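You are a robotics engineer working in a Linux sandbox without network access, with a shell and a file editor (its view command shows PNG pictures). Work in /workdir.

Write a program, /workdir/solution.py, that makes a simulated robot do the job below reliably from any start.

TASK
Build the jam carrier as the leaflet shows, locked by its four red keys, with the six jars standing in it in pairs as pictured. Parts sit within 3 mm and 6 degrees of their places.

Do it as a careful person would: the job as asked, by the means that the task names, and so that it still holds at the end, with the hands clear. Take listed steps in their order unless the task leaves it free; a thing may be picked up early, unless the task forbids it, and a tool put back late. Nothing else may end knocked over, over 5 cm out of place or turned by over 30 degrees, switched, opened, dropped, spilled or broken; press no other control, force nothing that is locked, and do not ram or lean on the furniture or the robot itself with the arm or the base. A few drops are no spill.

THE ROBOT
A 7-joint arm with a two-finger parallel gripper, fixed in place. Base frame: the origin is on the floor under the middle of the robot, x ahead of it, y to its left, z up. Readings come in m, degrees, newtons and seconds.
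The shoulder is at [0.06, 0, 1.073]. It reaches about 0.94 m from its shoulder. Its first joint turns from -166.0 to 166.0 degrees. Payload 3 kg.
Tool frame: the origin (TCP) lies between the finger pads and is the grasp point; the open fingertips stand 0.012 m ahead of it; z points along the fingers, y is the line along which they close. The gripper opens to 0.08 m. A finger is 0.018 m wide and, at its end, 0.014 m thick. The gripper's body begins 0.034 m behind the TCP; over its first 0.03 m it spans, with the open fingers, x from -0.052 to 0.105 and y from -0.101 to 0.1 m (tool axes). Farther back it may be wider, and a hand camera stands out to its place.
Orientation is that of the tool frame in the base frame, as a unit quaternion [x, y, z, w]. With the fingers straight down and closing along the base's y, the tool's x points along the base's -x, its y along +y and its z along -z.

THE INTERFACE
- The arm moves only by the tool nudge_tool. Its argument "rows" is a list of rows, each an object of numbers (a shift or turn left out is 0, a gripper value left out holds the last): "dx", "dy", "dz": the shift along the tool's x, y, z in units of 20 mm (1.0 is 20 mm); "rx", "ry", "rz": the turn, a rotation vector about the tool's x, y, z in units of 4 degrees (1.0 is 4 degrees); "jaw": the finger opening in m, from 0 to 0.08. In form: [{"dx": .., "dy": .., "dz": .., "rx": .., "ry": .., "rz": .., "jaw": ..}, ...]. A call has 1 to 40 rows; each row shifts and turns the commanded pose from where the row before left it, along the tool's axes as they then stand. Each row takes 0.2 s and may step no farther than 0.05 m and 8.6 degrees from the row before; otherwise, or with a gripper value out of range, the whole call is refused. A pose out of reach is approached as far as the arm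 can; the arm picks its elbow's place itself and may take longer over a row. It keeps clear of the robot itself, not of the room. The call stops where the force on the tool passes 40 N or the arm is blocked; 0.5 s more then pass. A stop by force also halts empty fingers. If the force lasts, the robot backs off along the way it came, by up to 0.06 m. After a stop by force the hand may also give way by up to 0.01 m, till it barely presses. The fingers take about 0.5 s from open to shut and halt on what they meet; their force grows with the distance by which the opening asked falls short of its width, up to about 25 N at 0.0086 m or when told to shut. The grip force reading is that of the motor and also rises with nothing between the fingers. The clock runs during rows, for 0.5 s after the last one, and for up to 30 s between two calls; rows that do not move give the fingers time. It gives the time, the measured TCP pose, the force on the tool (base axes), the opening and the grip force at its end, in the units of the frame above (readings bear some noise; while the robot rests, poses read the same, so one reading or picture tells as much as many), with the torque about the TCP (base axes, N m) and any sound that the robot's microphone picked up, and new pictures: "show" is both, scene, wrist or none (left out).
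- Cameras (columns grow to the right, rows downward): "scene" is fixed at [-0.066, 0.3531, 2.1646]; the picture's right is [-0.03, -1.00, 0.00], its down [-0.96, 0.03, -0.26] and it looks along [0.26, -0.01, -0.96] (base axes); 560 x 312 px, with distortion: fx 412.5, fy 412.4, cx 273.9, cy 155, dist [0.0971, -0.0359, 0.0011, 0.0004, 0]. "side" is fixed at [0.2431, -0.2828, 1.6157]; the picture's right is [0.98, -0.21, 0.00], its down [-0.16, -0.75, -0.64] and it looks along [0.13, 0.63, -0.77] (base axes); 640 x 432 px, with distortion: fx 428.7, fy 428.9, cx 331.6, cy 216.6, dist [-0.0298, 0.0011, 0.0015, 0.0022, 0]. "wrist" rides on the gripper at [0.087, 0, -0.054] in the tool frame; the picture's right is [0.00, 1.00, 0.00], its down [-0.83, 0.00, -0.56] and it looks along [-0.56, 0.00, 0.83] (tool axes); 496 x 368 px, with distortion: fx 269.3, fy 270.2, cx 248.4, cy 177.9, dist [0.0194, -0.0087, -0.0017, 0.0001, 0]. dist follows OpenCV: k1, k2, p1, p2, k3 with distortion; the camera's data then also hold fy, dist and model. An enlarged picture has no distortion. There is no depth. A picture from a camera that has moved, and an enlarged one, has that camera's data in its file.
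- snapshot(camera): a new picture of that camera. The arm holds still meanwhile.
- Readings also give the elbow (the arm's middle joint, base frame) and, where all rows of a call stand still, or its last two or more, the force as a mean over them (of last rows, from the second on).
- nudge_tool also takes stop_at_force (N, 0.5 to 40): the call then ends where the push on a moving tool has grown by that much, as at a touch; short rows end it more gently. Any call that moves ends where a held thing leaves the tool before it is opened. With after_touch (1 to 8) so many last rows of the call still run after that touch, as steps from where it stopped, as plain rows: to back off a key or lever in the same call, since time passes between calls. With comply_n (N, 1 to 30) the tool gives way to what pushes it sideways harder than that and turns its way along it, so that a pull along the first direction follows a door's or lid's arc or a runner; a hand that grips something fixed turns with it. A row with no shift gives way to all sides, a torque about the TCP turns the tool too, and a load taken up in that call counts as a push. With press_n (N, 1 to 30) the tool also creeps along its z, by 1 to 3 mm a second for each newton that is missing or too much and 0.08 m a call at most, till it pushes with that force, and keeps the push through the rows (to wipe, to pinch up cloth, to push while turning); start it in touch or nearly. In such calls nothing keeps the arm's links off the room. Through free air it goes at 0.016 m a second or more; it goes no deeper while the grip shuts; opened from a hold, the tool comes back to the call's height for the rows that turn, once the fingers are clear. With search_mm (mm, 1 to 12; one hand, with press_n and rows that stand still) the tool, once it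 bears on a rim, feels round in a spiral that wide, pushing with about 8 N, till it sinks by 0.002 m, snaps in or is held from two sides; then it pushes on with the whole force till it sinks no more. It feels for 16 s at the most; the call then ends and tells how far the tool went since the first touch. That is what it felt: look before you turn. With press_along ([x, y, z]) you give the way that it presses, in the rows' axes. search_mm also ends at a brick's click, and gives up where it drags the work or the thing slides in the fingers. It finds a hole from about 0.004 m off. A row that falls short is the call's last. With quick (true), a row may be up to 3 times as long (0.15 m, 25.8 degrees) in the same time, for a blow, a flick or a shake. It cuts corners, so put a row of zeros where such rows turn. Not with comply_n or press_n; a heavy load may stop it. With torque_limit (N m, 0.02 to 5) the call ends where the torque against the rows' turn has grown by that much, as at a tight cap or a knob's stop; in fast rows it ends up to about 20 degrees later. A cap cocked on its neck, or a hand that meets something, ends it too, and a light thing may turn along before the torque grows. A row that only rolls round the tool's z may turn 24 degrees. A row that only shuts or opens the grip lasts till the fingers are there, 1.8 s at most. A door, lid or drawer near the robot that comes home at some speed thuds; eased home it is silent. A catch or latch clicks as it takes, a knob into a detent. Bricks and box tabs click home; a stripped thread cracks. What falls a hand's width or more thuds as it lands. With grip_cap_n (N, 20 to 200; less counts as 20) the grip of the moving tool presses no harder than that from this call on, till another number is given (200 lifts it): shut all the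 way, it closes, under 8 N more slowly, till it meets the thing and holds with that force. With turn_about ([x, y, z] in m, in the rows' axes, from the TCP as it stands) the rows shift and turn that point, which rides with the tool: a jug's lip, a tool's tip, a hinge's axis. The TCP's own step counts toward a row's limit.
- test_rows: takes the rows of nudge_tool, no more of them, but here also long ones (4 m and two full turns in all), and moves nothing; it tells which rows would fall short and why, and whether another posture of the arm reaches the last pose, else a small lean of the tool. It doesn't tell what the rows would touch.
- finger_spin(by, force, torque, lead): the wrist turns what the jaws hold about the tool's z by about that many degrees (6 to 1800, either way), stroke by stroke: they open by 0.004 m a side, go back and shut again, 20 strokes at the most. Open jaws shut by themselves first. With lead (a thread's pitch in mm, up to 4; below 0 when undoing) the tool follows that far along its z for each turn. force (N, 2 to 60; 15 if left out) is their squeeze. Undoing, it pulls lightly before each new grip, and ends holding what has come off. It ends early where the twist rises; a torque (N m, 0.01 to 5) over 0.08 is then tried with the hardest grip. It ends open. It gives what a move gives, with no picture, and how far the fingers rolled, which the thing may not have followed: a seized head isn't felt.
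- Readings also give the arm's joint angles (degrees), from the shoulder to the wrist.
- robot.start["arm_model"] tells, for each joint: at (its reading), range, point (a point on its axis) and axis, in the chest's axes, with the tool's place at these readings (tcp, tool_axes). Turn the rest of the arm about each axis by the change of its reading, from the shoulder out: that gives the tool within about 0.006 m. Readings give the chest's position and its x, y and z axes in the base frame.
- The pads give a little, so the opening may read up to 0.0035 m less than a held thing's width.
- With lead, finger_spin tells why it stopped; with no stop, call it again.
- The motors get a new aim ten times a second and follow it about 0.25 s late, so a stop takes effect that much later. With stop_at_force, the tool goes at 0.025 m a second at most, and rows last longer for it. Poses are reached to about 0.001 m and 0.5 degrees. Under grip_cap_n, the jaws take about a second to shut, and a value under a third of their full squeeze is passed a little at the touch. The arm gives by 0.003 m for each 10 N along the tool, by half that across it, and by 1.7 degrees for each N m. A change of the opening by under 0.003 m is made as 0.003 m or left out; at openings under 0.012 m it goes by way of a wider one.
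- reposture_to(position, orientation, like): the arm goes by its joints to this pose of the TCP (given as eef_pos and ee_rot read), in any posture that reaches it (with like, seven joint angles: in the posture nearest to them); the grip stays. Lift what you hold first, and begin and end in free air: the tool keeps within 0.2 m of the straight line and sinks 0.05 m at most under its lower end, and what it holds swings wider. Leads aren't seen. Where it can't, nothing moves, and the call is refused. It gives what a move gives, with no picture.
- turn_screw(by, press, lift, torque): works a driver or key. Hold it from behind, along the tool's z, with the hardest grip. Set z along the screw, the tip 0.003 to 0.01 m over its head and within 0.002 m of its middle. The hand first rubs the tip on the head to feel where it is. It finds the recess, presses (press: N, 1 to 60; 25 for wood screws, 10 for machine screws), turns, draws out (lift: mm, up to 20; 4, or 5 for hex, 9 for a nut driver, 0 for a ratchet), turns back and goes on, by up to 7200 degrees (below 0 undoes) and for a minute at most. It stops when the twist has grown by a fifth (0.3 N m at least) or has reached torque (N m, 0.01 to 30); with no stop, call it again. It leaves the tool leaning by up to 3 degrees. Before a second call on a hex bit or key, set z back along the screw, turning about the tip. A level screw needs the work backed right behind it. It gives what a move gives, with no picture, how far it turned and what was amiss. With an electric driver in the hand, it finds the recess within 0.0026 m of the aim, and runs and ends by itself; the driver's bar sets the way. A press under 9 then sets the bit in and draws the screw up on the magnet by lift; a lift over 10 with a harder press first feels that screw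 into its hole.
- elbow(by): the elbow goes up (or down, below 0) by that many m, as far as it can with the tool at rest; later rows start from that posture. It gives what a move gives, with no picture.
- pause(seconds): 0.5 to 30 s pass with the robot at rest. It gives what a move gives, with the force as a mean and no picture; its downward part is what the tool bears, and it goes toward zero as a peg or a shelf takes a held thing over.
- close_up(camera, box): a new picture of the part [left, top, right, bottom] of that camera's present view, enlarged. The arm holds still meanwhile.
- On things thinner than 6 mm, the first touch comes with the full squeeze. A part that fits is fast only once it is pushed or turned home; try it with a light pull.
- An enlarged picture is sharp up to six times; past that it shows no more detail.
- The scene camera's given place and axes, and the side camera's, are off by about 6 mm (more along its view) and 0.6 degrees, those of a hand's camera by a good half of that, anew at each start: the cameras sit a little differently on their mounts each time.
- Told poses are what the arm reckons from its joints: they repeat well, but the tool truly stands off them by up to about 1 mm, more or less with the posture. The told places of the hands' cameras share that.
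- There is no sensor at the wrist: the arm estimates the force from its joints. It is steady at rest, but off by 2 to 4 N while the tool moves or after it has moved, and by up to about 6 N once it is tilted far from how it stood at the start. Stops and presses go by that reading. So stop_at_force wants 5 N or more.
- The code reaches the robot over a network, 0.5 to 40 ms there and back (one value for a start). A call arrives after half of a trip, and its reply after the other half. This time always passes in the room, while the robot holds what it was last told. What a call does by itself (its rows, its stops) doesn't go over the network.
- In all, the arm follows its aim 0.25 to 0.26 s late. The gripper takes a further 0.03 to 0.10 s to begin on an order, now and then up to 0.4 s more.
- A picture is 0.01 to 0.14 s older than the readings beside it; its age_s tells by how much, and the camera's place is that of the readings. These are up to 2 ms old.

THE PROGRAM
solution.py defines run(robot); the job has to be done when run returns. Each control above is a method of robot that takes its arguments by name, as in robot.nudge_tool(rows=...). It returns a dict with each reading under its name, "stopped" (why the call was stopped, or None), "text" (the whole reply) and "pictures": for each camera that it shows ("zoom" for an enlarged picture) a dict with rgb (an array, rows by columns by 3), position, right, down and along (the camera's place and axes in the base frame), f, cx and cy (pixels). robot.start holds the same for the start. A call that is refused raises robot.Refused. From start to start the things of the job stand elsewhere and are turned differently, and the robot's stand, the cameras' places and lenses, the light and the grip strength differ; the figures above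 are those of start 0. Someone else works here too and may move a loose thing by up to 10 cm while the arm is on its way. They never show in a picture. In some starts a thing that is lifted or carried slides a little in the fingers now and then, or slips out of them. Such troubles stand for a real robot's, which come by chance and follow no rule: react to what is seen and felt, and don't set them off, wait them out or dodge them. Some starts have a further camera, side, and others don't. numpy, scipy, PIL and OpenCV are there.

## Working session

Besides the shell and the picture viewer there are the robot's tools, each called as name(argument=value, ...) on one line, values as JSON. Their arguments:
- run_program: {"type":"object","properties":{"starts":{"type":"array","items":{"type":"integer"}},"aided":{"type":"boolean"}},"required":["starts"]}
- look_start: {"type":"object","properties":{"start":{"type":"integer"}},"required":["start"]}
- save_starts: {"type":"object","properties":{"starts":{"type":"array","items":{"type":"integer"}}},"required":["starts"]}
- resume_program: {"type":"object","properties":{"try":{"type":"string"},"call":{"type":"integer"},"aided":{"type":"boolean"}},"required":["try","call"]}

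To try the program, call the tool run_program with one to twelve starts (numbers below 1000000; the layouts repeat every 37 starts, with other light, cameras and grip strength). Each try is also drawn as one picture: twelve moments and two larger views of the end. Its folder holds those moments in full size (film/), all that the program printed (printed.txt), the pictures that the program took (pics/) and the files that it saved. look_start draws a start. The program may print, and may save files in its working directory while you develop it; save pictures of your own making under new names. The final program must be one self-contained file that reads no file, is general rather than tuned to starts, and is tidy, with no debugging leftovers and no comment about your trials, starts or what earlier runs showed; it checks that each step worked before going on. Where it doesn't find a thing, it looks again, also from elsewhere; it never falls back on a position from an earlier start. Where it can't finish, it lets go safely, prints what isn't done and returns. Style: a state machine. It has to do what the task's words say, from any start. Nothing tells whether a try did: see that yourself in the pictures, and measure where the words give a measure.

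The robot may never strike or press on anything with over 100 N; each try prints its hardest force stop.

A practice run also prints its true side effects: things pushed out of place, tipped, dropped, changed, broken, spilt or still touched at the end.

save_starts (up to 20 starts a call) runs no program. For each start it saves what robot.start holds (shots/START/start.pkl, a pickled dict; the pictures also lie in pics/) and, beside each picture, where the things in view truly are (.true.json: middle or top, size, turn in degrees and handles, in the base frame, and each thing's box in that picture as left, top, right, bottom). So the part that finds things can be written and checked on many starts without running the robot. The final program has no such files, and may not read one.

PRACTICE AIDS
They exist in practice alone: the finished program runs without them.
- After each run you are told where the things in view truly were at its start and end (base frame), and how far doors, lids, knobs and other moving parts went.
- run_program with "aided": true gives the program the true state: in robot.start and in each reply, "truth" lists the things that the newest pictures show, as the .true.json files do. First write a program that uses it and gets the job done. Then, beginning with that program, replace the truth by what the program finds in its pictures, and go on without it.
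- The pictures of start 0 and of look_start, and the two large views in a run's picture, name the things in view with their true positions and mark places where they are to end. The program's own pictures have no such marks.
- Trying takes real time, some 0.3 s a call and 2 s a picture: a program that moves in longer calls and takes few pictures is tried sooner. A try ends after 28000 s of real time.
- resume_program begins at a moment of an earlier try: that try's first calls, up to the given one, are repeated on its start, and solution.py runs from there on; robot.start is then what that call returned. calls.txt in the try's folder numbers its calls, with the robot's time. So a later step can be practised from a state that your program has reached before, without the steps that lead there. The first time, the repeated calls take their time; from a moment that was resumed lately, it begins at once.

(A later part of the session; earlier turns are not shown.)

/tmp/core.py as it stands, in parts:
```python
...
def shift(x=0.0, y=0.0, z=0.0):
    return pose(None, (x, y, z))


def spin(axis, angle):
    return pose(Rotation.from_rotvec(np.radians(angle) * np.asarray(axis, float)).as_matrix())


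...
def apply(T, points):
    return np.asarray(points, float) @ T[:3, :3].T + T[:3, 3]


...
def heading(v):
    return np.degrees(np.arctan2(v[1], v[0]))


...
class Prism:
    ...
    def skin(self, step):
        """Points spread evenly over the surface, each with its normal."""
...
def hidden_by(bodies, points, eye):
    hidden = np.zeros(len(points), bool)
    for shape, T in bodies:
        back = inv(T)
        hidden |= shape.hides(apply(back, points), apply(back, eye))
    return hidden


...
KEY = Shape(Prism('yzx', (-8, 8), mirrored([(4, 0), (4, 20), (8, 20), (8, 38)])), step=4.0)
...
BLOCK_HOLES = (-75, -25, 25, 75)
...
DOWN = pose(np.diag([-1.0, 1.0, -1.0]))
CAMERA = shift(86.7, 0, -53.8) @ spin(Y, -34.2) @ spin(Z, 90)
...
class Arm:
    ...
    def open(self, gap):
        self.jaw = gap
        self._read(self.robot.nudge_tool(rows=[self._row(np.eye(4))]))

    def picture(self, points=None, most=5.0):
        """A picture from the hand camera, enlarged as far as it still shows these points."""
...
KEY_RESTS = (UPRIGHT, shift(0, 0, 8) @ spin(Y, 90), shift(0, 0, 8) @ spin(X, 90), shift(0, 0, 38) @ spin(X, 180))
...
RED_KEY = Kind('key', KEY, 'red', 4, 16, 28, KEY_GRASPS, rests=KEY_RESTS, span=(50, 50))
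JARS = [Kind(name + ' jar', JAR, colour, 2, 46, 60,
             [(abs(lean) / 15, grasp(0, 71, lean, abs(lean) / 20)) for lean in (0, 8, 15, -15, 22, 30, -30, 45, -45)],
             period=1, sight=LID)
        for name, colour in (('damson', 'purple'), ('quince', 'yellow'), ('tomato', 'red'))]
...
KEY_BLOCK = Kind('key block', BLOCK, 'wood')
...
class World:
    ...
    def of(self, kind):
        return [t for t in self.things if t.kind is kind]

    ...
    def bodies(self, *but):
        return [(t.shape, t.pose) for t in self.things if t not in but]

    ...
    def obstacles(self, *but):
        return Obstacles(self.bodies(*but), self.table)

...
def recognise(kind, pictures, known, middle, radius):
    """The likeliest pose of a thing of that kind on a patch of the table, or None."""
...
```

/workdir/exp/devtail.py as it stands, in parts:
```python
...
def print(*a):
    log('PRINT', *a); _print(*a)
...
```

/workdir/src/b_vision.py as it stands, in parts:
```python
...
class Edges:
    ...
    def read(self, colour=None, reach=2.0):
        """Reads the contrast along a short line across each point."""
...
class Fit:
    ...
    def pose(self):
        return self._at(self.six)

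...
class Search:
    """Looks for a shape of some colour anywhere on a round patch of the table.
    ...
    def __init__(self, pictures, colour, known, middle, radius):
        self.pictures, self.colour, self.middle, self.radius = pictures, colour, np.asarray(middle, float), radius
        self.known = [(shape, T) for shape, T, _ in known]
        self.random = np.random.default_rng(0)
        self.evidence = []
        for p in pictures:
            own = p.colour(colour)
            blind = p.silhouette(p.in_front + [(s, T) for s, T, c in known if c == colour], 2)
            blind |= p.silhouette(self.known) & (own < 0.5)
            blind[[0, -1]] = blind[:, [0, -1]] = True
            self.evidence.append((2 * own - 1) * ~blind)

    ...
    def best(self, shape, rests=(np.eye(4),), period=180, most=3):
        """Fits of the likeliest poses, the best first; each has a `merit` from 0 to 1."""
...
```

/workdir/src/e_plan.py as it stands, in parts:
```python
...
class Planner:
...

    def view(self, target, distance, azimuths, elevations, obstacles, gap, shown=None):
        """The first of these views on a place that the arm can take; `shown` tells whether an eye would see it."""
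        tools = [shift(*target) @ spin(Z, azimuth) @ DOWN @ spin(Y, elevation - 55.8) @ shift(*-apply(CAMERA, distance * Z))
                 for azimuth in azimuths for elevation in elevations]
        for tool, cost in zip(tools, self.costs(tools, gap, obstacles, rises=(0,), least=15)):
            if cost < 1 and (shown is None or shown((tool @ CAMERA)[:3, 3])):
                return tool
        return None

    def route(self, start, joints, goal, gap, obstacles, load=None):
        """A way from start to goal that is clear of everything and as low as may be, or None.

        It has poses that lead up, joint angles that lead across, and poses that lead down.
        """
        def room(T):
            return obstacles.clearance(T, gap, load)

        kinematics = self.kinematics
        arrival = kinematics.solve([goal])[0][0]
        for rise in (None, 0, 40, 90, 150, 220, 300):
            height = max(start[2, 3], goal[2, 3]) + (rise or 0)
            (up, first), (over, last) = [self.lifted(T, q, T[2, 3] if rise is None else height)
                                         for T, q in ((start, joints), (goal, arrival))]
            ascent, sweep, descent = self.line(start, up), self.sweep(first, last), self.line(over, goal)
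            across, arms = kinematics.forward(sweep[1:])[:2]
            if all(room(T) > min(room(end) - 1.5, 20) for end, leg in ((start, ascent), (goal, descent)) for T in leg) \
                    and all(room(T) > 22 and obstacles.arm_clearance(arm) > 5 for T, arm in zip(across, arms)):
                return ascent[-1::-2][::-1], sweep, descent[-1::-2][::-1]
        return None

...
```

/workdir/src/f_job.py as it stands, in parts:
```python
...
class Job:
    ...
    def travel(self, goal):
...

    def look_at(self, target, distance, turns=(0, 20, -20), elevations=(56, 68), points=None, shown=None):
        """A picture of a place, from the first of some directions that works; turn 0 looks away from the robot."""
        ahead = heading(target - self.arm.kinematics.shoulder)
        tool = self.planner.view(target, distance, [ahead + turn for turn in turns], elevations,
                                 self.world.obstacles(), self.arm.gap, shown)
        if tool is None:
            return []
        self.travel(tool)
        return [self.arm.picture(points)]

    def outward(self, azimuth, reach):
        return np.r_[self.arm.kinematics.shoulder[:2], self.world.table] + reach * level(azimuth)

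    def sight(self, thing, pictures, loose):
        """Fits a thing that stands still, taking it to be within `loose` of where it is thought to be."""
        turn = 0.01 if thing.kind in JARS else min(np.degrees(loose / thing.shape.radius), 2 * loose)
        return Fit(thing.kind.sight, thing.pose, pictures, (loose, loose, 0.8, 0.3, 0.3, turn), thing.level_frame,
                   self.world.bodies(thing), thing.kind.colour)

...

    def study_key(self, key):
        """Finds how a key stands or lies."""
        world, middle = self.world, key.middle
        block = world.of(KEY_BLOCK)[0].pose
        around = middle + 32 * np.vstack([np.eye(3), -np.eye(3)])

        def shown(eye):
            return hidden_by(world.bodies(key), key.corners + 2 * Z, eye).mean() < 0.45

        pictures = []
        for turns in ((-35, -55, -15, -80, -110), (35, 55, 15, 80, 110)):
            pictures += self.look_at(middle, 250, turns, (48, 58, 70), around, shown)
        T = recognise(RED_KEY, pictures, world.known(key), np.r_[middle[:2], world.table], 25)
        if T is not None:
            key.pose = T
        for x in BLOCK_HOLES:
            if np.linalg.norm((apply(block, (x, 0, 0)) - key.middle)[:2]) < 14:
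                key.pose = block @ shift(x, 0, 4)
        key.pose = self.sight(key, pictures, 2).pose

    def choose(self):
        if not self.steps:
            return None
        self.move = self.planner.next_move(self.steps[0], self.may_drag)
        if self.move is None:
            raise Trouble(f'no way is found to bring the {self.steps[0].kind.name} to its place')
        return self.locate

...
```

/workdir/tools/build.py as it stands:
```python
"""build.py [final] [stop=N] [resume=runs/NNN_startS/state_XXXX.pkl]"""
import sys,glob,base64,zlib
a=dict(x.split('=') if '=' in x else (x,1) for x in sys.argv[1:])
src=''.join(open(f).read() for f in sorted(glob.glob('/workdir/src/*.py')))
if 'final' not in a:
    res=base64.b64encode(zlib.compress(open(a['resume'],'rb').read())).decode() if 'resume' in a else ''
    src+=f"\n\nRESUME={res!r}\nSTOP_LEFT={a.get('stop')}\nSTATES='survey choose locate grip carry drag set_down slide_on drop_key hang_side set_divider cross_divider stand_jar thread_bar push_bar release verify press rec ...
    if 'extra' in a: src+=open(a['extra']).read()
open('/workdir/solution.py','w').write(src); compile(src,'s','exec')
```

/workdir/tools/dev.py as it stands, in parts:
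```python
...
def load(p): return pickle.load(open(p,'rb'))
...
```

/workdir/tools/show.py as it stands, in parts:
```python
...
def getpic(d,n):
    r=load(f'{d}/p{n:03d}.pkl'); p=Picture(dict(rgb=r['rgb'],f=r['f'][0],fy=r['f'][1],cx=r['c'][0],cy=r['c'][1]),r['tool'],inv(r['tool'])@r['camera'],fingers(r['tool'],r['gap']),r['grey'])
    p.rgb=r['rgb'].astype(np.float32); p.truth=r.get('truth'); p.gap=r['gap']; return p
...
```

View /workdir/pics/m.png

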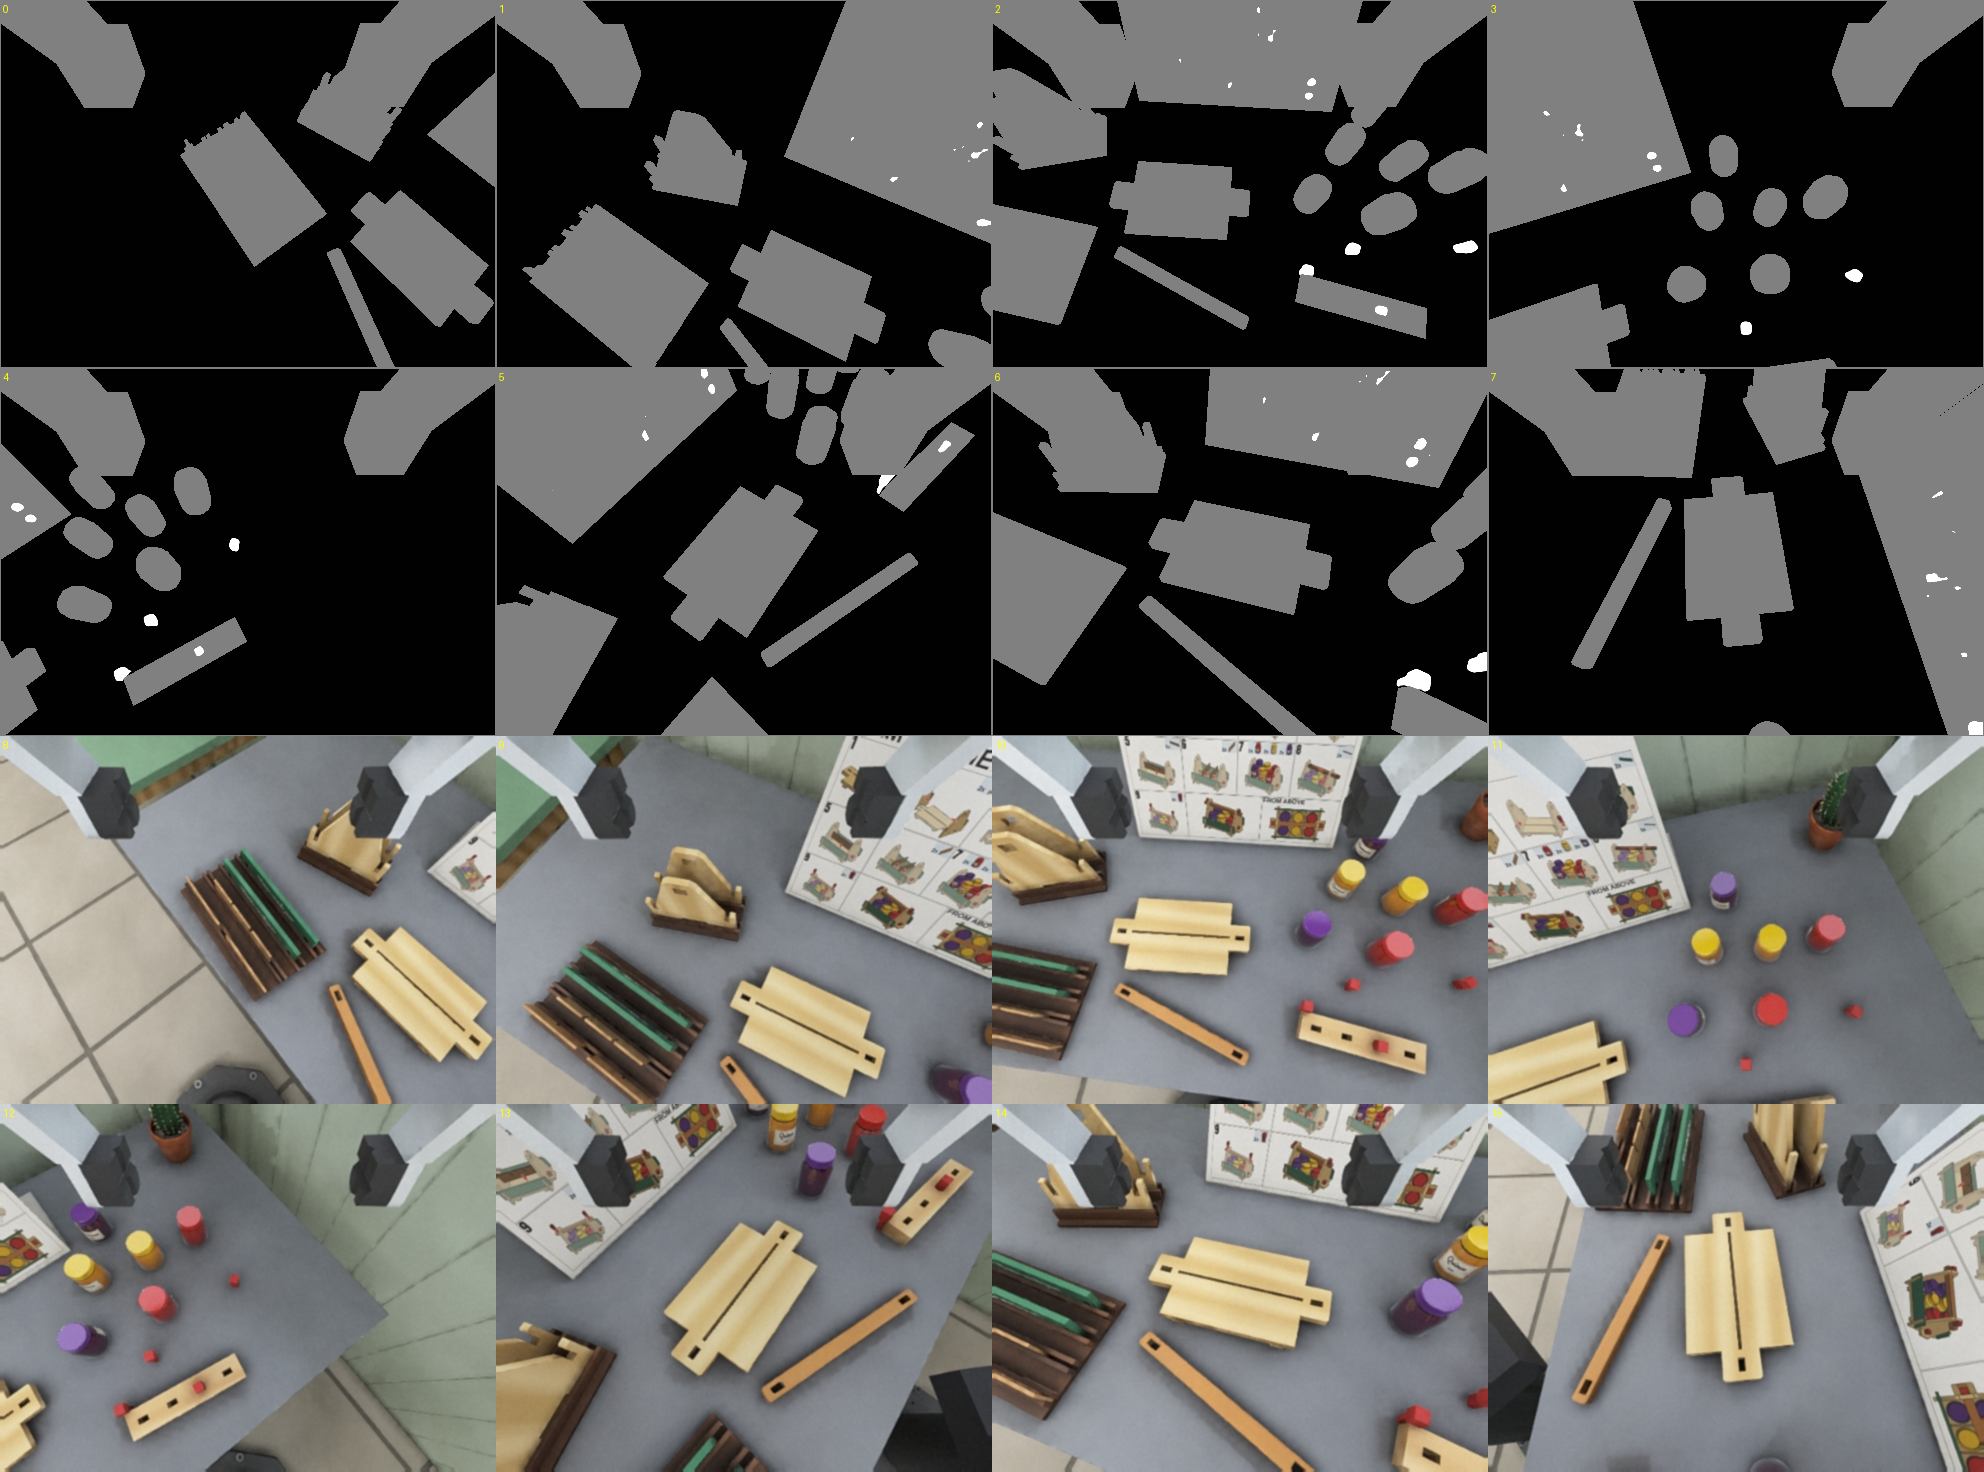

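```bash
cd /workdir; python - <<'E'
s=open('src/b_vision.py').read()
s=s.replace("if c == colour], 2)","if c in (colour, 'paper')], 2)")
open('src/b_vision.py','w').write(s)
E
cat > /tmp/k2.py <<'E'
import sys; sys.path.insert(0,'/workdir/tools')
from show import *
KN={v.name:v for v in list(vars(core).values())+JARS if isinstance(v,Kind)}
for d in ('runs/010_start3','runs/010_start6'):
    st=load(d+'/state_end.pkl')
    pics=[getpic(d,n) for n in range(1,9)]
    for p in pics: p.camera=p.tool@st['mount']; p.grey=st['grey']
    known=[(KN[n].shape,T,KN[n].colour) for n,T,s in st['things'] if n!='key']
    fl=st['things'][0][1]
    for k in range(5):
        S=Search(pics,'red',known,(fl[0,3],fl[1,3],740),650)
        fs=S.best(KEY,KEY_RESTS,360,2)
        print([(apply(f.pose,KEY.middle).round(),f.pose[:3,2].round(1),'%.2f %.2f'%(f.merit,f.support)) for f in fs[:2]])
        if fs: known.append((KEY,fs[0].pose,'red'))
E
python /tmp/k2.py; python tools/build.py stop=3
```

```text
[(array([ 540., -198.,  759.]), array([-0.,  0.,  1.]), '0.77 0.59'), (array([ 542., -200.,  759.]), array([ 0., -0., -1.]), '0.62 0.43')]
[(array([ 534., -575.,  759.]), array([-0.,  0.,  1.]), '0.83 0.72'), (array([ 535., -578.,  759.]), array([ 0., -0., -1.]), '0.79 0.68')]
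[(array([ 486., -487.,  759.]), array([-0.,  0.,  1.]), '0.79 0.66'), (array([ 486., -490.,  759.]), array([ 0., -0., -1.]), '0.64 0.45')]
[(array([ 440., -275.,  759.]), array([ 0., -0.,  1.]), '0.81 0.69'), (array([ 440., -276.,  759.]), array([ 0., -0.,  1.]), '0.75 0.57')]
[(array([ 503., -260.,  759.]), array([0., 0., 1.]), '0.38 0.00'), (array([ 506., -257.,  748.]), array([0.3, 0.9, 0. ]), '0.38 0.00')]
[(array([485., 224., 759.]), array([-0., -0.,  1.]), '0.79 0.64'), (array([646., 103., 759.]), array([ 0., -0., -1.]), '0.71 0.51')]
[(array([642., 105., 759.]), array([-0.,  0.,  1.]), '0.78 0.62'), (array([646., 103., 759.]), array([ 0., -0., -1.]), '0.71 0.52')]
[(array([400., 246., 759.]), array([0., 0., 1.]), '0.70 0.49'), (array([400., 246., 759.]), array([0., 0., 1.]), '0.68 0.47')]
[(array([450., 130., 759.]), array([-0., -0.,  1.]), '0.75 0.58'), (array([450., 130., 759.]), array([-0., -0.,  1.]), '0.75 0.57')]
[]
```

run_program(starts=[3,6])

```text
start 3: the program ran to its end; ended at 56 s after 29 calls; force stops 0; side effects: none; picture: runs/011_start3/film.png
truly, at the start (base frame, m): carrier floor middle [0.624, -0.004, 0.752], turned 155.0 degrees; carrier end middle [0.736, 0.245, 0.827], turned -90.0 degrees; carrier side middle [0.517, 0.258, 0.771], turned -91.0 degrees; short divider middle [0.438, 0.331, 0.766], turned -91.0 degrees; carrier end middle [0.786, 0.246, 0.827], turned -90.0 degrees; carrier side middle [0.557, 0.258, 0.771], turned -91.0 degrees; short divider middle [0.435, 0.189, 0.766], turned -91.0 degrees; long divider middle [0.477, 0.259, 0.769], turned -91.0 degrees; handle bar middle [0.417, -0.08, 0.748], turned -92.0 degrees; wooden key middle [0.44, -0.275, 0.763], turned -90.0 degrees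; wooden key middle [0.54, -0.197, 0.759], turned 30.0 degrees; wooden key middle [0.486, -0.487, 0.759], turned -126.0 degrees; wooden key middle [0.534, -0.575, 0.759], turned -164.0 degrees; damson jam jar middle [0.73, -0.345, 0.777], turned 177.0 degrees; damson jam jar middle [0.507, -0.255, 0.777], turned 169.0 degrees; quince jam jar middle [0.557, -0.497, 0.777], turned -127.0 degrees
truly, at the end (base frame, m): carrier floor middle [0.624, -0.004, 0.752], turned 155.0 degrees; carrier end middle [0.736, 0.245, 0.827], turned -90.0 degrees; carrier side middle [0.517, 0.258, 0.771], turned -91.0 degrees; short divider middle [0.438, 0.331, 0.766], turned -91.0 degrees; carrier end middle [0.786, 0.246, 0.827], turned -90.0 degrees; carrier side middle [0.557, 0.258, 0.771], turned -91.0 degrees; short divider middle [0.435, 0.189, 0.766], turned -91.0 degrees; long divider middle [0.477, 0.259, 0.769], turned -91.0 degrees; handle bar middle [0.417, -0.08, 0.748], turned -92.0 degrees; wooden key middle [0.44, -0.275, 0.763], turned -90.0 degrees; wooden key middle [0.54, -0.197, 0.759], turned 30.0 degrees; wooden key middle [0.486, -0.487, 0.759], turned -126.0 degrees; wooden key middle [0.534, -0.575, 0.759], turned -164.0 degrees; damson jam jar middle [0.73, -0.345, 0.777], turned 177.0 degrees; damson jam jar middle [0.507, -0.255, 0.777], turned 169.0 degrees; quince jam jar middle [0.557, -0.497, 0.777], turned -127.0 degrees

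  File "solution.py", line 1435, in survey
    self.study_key(key)
    ~~~~~~~~~~~~~~^^^^^
  File "solution.py", line 1450, in study_key
    T = recognise(RED_KEY, pictures, world.known(key), np.r_[middle[:2], world.table], 25)
  File "solution.py", line 1004, in recognise
    return search(kind.shape, kind.colour, least=0.2 if kind in JARS else 0.45)
  File "solution.py", line 995, in search
    fits = Search(pictures, colour, known, where, reach).best(shape, kind.rests, period, 2)
  File "solution.py", line 609, in best
    for guess in [g for rest in rests for g in self.guesses(shape, rest, period, most)]:
                                               ~~~~~~~~~~~~^^^^^^^^^^^^^^^^^^^^^^^^^^^
  File "solution.py", line 571, in guesses
    seeds = self._seeds(points[:, 2].mean())
  File "solution.py", line 552, in _seeds
    places = np.vstack(places)
    return _nx.concatenate(arrs, 0, dtype=dtype, casting=casting)
           ~~~~~~~~~~~~~~~^^^^^^^^^^^^^^^^^^^^^^^^^^^^^^^^^^^^^^^
ValueError: need at least one array to concatenate

steps left 18 clock 55.9

start 6: the program ran to its end; ended at 60 s after 31 calls; force stops 0; side effects: none; picture: runs/011_start6/film.png
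truly, at the start (base frame, m): carrier floor middle [0.304, 0.483, 0.752], turned -42.0 degrees; carrier end middle [0.174, 0.718, 0.827], turned -27.0 degrees; carrier side middle [0.02, 0.598, 0.771], turned -49.0 degrees; short divider middle [-0.087, 0.6, 0.766], turned -49.0 degrees; carrier end middle [0.197, 0.763, 0.827], turned -27.0 degrees; carrier side middle [0.05, 0.624, 0.771], turned -49.0 degrees; short divider middle [0.006, 0.492, 0.766], turned -49.0 degrees; long divider middle [-0.01, 0.572, 0.769], turned -49.0 degrees; handle bar middle [0.216, 0.359, 0.748], turned 115.0 degrees; wooden key middle [0.397, 0.246, 0.762], turned -53.0 degrees; wooden key middle [0.485, 0.224, 0.759], turned 30.0 degrees; wooden key middle [0.448, 0.132, 0.763], turned -53.0 degrees; wooden key middle [0.642, 0.105, 0.759], turned 80.0 degrees; damson jam jar middle [0.72, 0.401, 0.777], turned -89.0 degrees; damson jam jar middle [0.494, 0.338, 0.777], turned 84.0 degrees; quince jam jar middle [0.673, 0.28, 0.777], turned 116.0 degrees
truly, at the end (base frame, m): carrier floor middle [0.304, 0.483, 0.752], turned -42.0 degrees; carrier end middle [0.174, 0.718, 0.827], turned -27.0 degrees; carrier side middle [0.02, 0.598, 0.771], turned -49.0 degrees; short divider middle [-0.087, 0.6, 0.766], turned -49.0 degrees; carrier end middle [0.197, 0.763, 0.827], turned -27.0 degrees; carrier side middle [0.05, 0.624, 0.771], turned -49.0 degrees; short divider middle [0.006, 0.492, 0.766], turned -49.0 degrees; long divider middle [-0.01, 0.572, 0.769], turned -49.0 degrees; handle bar middle [0.216, 0.359, 0.748], turned 115.0 degrees; wooden key middle [0.397, 0.246, 0.762], turned -53.0 degrees; wooden key middle [0.485, 0.224, 0.759], turned 30.0 degrees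; wooden key middle [0.448, 0.132, 0.763], turned -53.0 degrees; wooden key middle [0.642, 0.105, 0.759], turned 80.0 degrees; damson jam jar middle [0.72, 0.401, 0.777], turned -89.0 degrees; damson jam jar middle [0.494, 0.338, 0.777], turned 84.0 degrees; quince jam jar middle [0.673, 0.28, 0.777], turned 116.0 degrees

  File "solution.py", line 1435, in survey
    self.study_key(key)
    ~~~~~~~~~~~~~~^^^^^
  File "solution.py", line 1450, in study_key
    T = recognise(RED_KEY, pictures, world.known(key), np.r_[middle[:2], world.table], 25)
  File "solution.py", line 1004, in recognise
    return search(kind.shape, kind.colour, least=0.2 if kind in JARS else 0.45)
  File "solution.py", line 995, in search
    fits = Search(pictures, colour, known, where, reach).best(shape, kind.rests, period, 2)
  File "solution.py", line 609, in best
    for guess in [g for rest in rests for g in self.guesses(shape, rest, period, most)]:
                                               ~~~~~~~~~~~~^^^^^^^^^^^^^^^^^^^^^^^^^^^
  File "solution.py", line 571, in guesses
    seeds = self._seeds(points[:, 2].mean())
  File "solution.py", line 552, in _seeds
    places = np.vstack(places)
    return _nx.concatenate(arrs, 0, dtype=dtype, casting=casting)
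           ~~~~~~~~~~~~~~~^^^^^^^^^^^^^^^^^^^^^^^^^^^^^^^^^^^^^^^
ValueError: need at least one array to concatenate

steps left 18 clock 59.7
```

```bash
cd /workdir; python - <<'E'
s=open('src/f_job.py').read()
old=s[s.index("    def study_key(self, key):"):s.index("    def choose(self):")]
new='''    def study_key(self, key):
        """Finds how a key stands or lies."""
        world, middle = self.world, key.middle
        block = world.of(KEY_BLOCK)[0].pose
        for x in BLOCK_HOLES:
            if np.linalg.norm((apply(block, (x, 0, 0)) - middle)[:2]) < 14:
                key.pose = block @ shift(x, 0, 4)
                return
        around = middle + 32 * np.vstack([np.eye(3), -np.eye(3)])
        pictures = []
        for turns in ((-35, -55, -15, -80, -110), (35, 55, 15, 80, 110)):
            pictures += self.look_at(middle, 250, turns, (48, 58, 70), around, key)
        T = recognise(RED_KEY, pictures, world.known(key), np.r_[middle[:2], world.table], 25) if pictures else None
        if T is not None:
            key.pose = T
            key.pose = self.sight(key, pictures, 2).pose

'''
s=s.replace(old,new)
old=s[s.index("    def look_at("):s.index("    def outward(")]
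new='''    def look_at(self, target, distance, turns=(0, 20, -20), elevations=(56, 68), points=None, thing=None):
        """A picture of a place, from the direction that shows the thing best; turn 0 looks away from the robot."""
        ahead = heading(target - self.arm.kinematics.shoulder)
        tool = self.planner.view(target, distance, [ahead + turn for turn in turns], elevations, self.arm.gap, thing)
        if tool is None:
            return []
        self.travel(tool)
        return [self.arm.picture(points)]

'''
s=s.replace(old,new)
open('src/f_job.py','w').write(s)
s=open('src/e_plan.py').read()
old=s[s.index("    def view("):s.index("    def route(")]
new='''    def view(self, target, distance, azimuths, elevations, gap, thing=None):
        """The first of these views on a place that the arm can take, unless a later one shows much more of the thing."""
        tools = [shift(*target) @ spin(Z, azimuth) @ DOWN @ spin(Y, elevation - 55.8) @ shift(*-apply(CAMERA, distance * Z))
                 for azimuth in azimuths for elevation in elevations]
        costs = self.costs(tools, gap, self.world.obstacles(), rises=(0,), least=15)
        tools = [tool for tool, cost in zip(tools, costs) if cost < 1]
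        if thing is None or not tools:
            return tools[0] if tools else None
        points = apply(thing.pose, thing.shape.skin[::3])
        hidden = np.array([hidden_by(self.world.bodies(thing), points, (tool @ CAMERA)[:3, 3]).mean() for tool in tools])
        return tools[np.argmax(hidden < hidden.min() + 0.15)]

'''
s=s.replace(old,new)
open('src/e_plan.py','w').write(s)
E
python tools/build.py stop=3; cat runs/011_start6/log.txt; cat runs/011_start6/calls.txt | cut -c1-150 | tail -22
```

```text
== survey left 18 call 0 t 0 q [ 76. -18.   1. 143.   0.  55.  77.]
   fit sight KEY [9, 10] six [ 0.04 -0.04 -0.1  -0.53  0.65 -0.08] sup 0.44 n 316 doubt [0.08 0.06 0.11 0.18 0.19 0.51]
   fit sight KEY [11, 12] six [ 0.25  0.08  0.2  -0.15 -0.39 -1.63] sup 0.37 n 240 doubt [0.15 0.08 0.16 0.22 0.27 0.61]
   fit sight KEY [13, 14] six [ 0.01  0.04 -0.07  0.13 -0.2   0.04] sup 0.50 n 319 doubt [0.05 0.07 0.11 0.18 0.18 0.38]
PRINT 
  File "solution.py", line 1435, in survey
    self.study_key(key)
    ~~~~~~~~~~~~~~^^^^^
  File "solution.py", line 1450, in study_key
    T = recognise(RED_KEY, pictures, world.known(key), np.r_[middle[:2], world.table], 25)
  File "solution.py", line 1004, in recognise
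    return search(kind.shape, kind.colour, least=0.2 if kind in JARS else 0.45)
  File "solution.py", line 995, in search
    fits = Search(pictures, colour, known, where, reach).best(shape, kind.rests, period, 2)
  File "solution.py", line 609, in best
    for guess in [g for rest in rests for g in self.guesses(shape, rest, period, most)]:
                                               ~~~~~~~~~~~~^^^^^^^^^^^^^^^^^^^^^^^^^^^
  File "solution.py", line 571, in guesses
    seeds = self._seeds(points[:, 2].mean())
  File "solution.py", line 552, in _seeds
    places = np.vstack(places)
    return _nx.concatenate(arrs, 0, dtype=dtype, casting=casting)
           ~~~~~~~~~~~~~~~^^^^^^^^^^^^^^^^^^^^^^^^^^^^^^^^^^^^^^^
ValueError: need at least one array to concatenate

10 12.8 s reposture_to
11 12.8 s snapshot
12 17.2 s nudge_tool
13 17.2 s snapshot
14 19.6 s reposture_to
15 19.6 s snapshot
16 22.2 s nudge_tool
17 22.2 s snapshot
18 40.5 s nudge_tool
19 40.5 s close_up
20 43.1 s nudge_tool
21 43.1 s close_up
22 46.7 s nudge_tool
23 46.7 s close_up
24 49.1 s reposture_to
25 51.5 s reposture_to
26 51.5 s close_up
27 54.9 s reposture_to
28 57.0 s reposture_to
29 57.1 s close_up
30 59.7 s nudge_tool
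31 59.7 s close_up
```

run_program(starts=[3,6])

```text
start 3: the program ran to its end; ended at 20 s after 16 calls; force stops 0; side effects: none; picture: runs/012_start3/film.png
truly, at the start (base frame, m): carrier floor middle [0.624, -0.004, 0.752], turned 155.0 degrees; carrier end middle [0.736, 0.245, 0.827], turned -90.0 degrees; carrier side middle [0.517, 0.258, 0.771], turned -91.0 degrees; short divider middle [0.438, 0.331, 0.766], turned -91.0 degrees; carrier end middle [0.786, 0.246, 0.827], turned -90.0 degrees; carrier side middle [0.557, 0.258, 0.771], turned -91.0 degrees; short divider middle [0.435, 0.189, 0.766], turned -91.0 degrees; long divider middle [0.477, 0.259, 0.769], turned -91.0 degrees; handle bar middle [0.417, -0.08, 0.748], turned -92.0 degrees; wooden key middle [0.44, -0.275, 0.763], turned -90.0 degrees; wooden key middle [0.54, -0.197, 0.759], turned 30.0 degrees; wooden key middle [0.486, -0.487, 0.759], turned -126.0 degrees; wooden key middle [0.534, -0.575, 0.759], turned -164.0 degrees; damson jam jar middle [0.73, -0.345, 0.777], turned 177.0 degrees; damson jam jar middle [0.507, -0.255, 0.777], turned 169.0 degrees; quince jam jar middle [0.557, -0.497, 0.777], turned -127.0 degrees
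truly, at the end (base frame, m): carrier floor middle [0.624, -0.004, 0.752], turned 155.0 degrees; carrier end middle [0.736, 0.245, 0.827], turned -90.0 degrees; carrier side middle [0.517, 0.258, 0.771], turned -91.0 degrees; short divider middle [0.438, 0.331, 0.766], turned -91.0 degrees; carrier end middle [0.786, 0.246, 0.827], turned -90.0 degrees; carrier side middle [0.557, 0.258, 0.771], turned -91.0 degrees; short divider middle [0.435, 0.189, 0.766], turned -91.0 degrees; long divider middle [0.477, 0.259, 0.769], turned -91.0 degrees; handle bar middle [0.417, -0.08, 0.748], turned -92.0 degrees; wooden key middle [0.44, -0.275, 0.763], turned -90.0 degrees; wooden key middle [0.54, -0.197, 0.759], turned 30.0 degrees; wooden key middle [0.486, -0.487, 0.759], turned -126.0 degrees; wooden key middle [0.534, -0.575, 0.759], turned -164.0 degrees; damson jam jar middle [0.73, -0.345, 0.777], turned 177.0 degrees; damson jam jar middle [0.507, -0.255, 0.777], turned 169.0 degrees; quince jam jar middle [0.557, -0.497, 0.777], turned -127.0 degrees
trouble: the leaflet is not to be seen
steps left 18 clock 20.3

start 6: the program ran to its end; ended at 346 s after 243 calls; force stops 0; side effects: jc short is still touched; picture: runs/012_start6/film.png
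truly, at the start (base frame, m): carrier floor middle [0.304, 0.483, 0.752], turned -42.0 degrees; carrier end middle [0.174, 0.718, 0.827], turned -27.0 degrees; carrier side middle [0.02, 0.598, 0.771], turned -49.0 degrees; short divider middle [-0.087, 0.6, 0.766], turned -49.0 degrees; carrier end middle [0.197, 0.763, 0.827], turned -27.0 degrees; carrier side middle [0.05, 0.624, 0.771], turned -49.0 degrees; short divider middle [0.006, 0.492, 0.766], turned -49.0 degrees; long divider middle [-0.01, 0.572, 0.769], turned -49.0 degrees; handle bar middle [0.216, 0.359, 0.748], turned 115.0 degrees; wooden key middle [0.397, 0.246, 0.762], turned -53.0 degrees; wooden key middle [0.485, 0.224, 0.759], turned 30.0 degrees; wooden key middle [0.448, 0.132, 0.763], turned -53.0 degrees; wooden key middle [0.642, 0.105, 0.759], turned 80.0 degrees; damson jam jar middle [0.72, 0.401, 0.777], turned -89.0 degrees; damson jam jar middle [0.494, 0.338, 0.777], turned 84.0 degrees; quince jam jar middle [0.673, 0.28, 0.777], turned 116.0 degrees
truly, at the end (base frame, m): carrier floor middle [0.359, 0.54, 0.752], turned -32.0 degrees; carrier end middle [0.44, 0.489, 0.819], turned 58.0 degrees; carrier side middle [0.325, 0.486, 0.787], turned -32.0 degrees; short divider middle [-0.087, 0.6, 0.766], turned -49.0 degrees; carrier end middle [0.278, 0.59, 0.819], turned -122.0 degrees; carrier side middle [0.392, 0.594, 0.787], turned 148.0 degrees; short divider middle [0.271, 0.564, 0.996], turned 170.0 degrees; long divider middle [0.359, 0.539, 0.779], turned -32.0 degrees; handle bar middle [0.216, 0.359, 0.748], turned 115.0 degrees; wooden key middle [0.435, 0.275, 0.759], turned -53.0 degrees; wooden key middle [0.485, 0.224, 0.759], turned 30.0 degrees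; wooden key middle [0.265, 0.598, 0.782], turned 151.0 degrees; wooden key middle [0.452, 0.482, 0.763], turned 148.0 degrees; damson jam jar middle [0.72, 0.401, 0.777], turned -89.0 degrees; damson jam jar middle [0.494, 0.338, 0.777], turned 84.0 degrees; quince jam jar middle [0.673, 0.28, 0.777], turned 116.0 degrees
trouble: the arm was stopped on its way: None
steps left 11 clock 346.2
```

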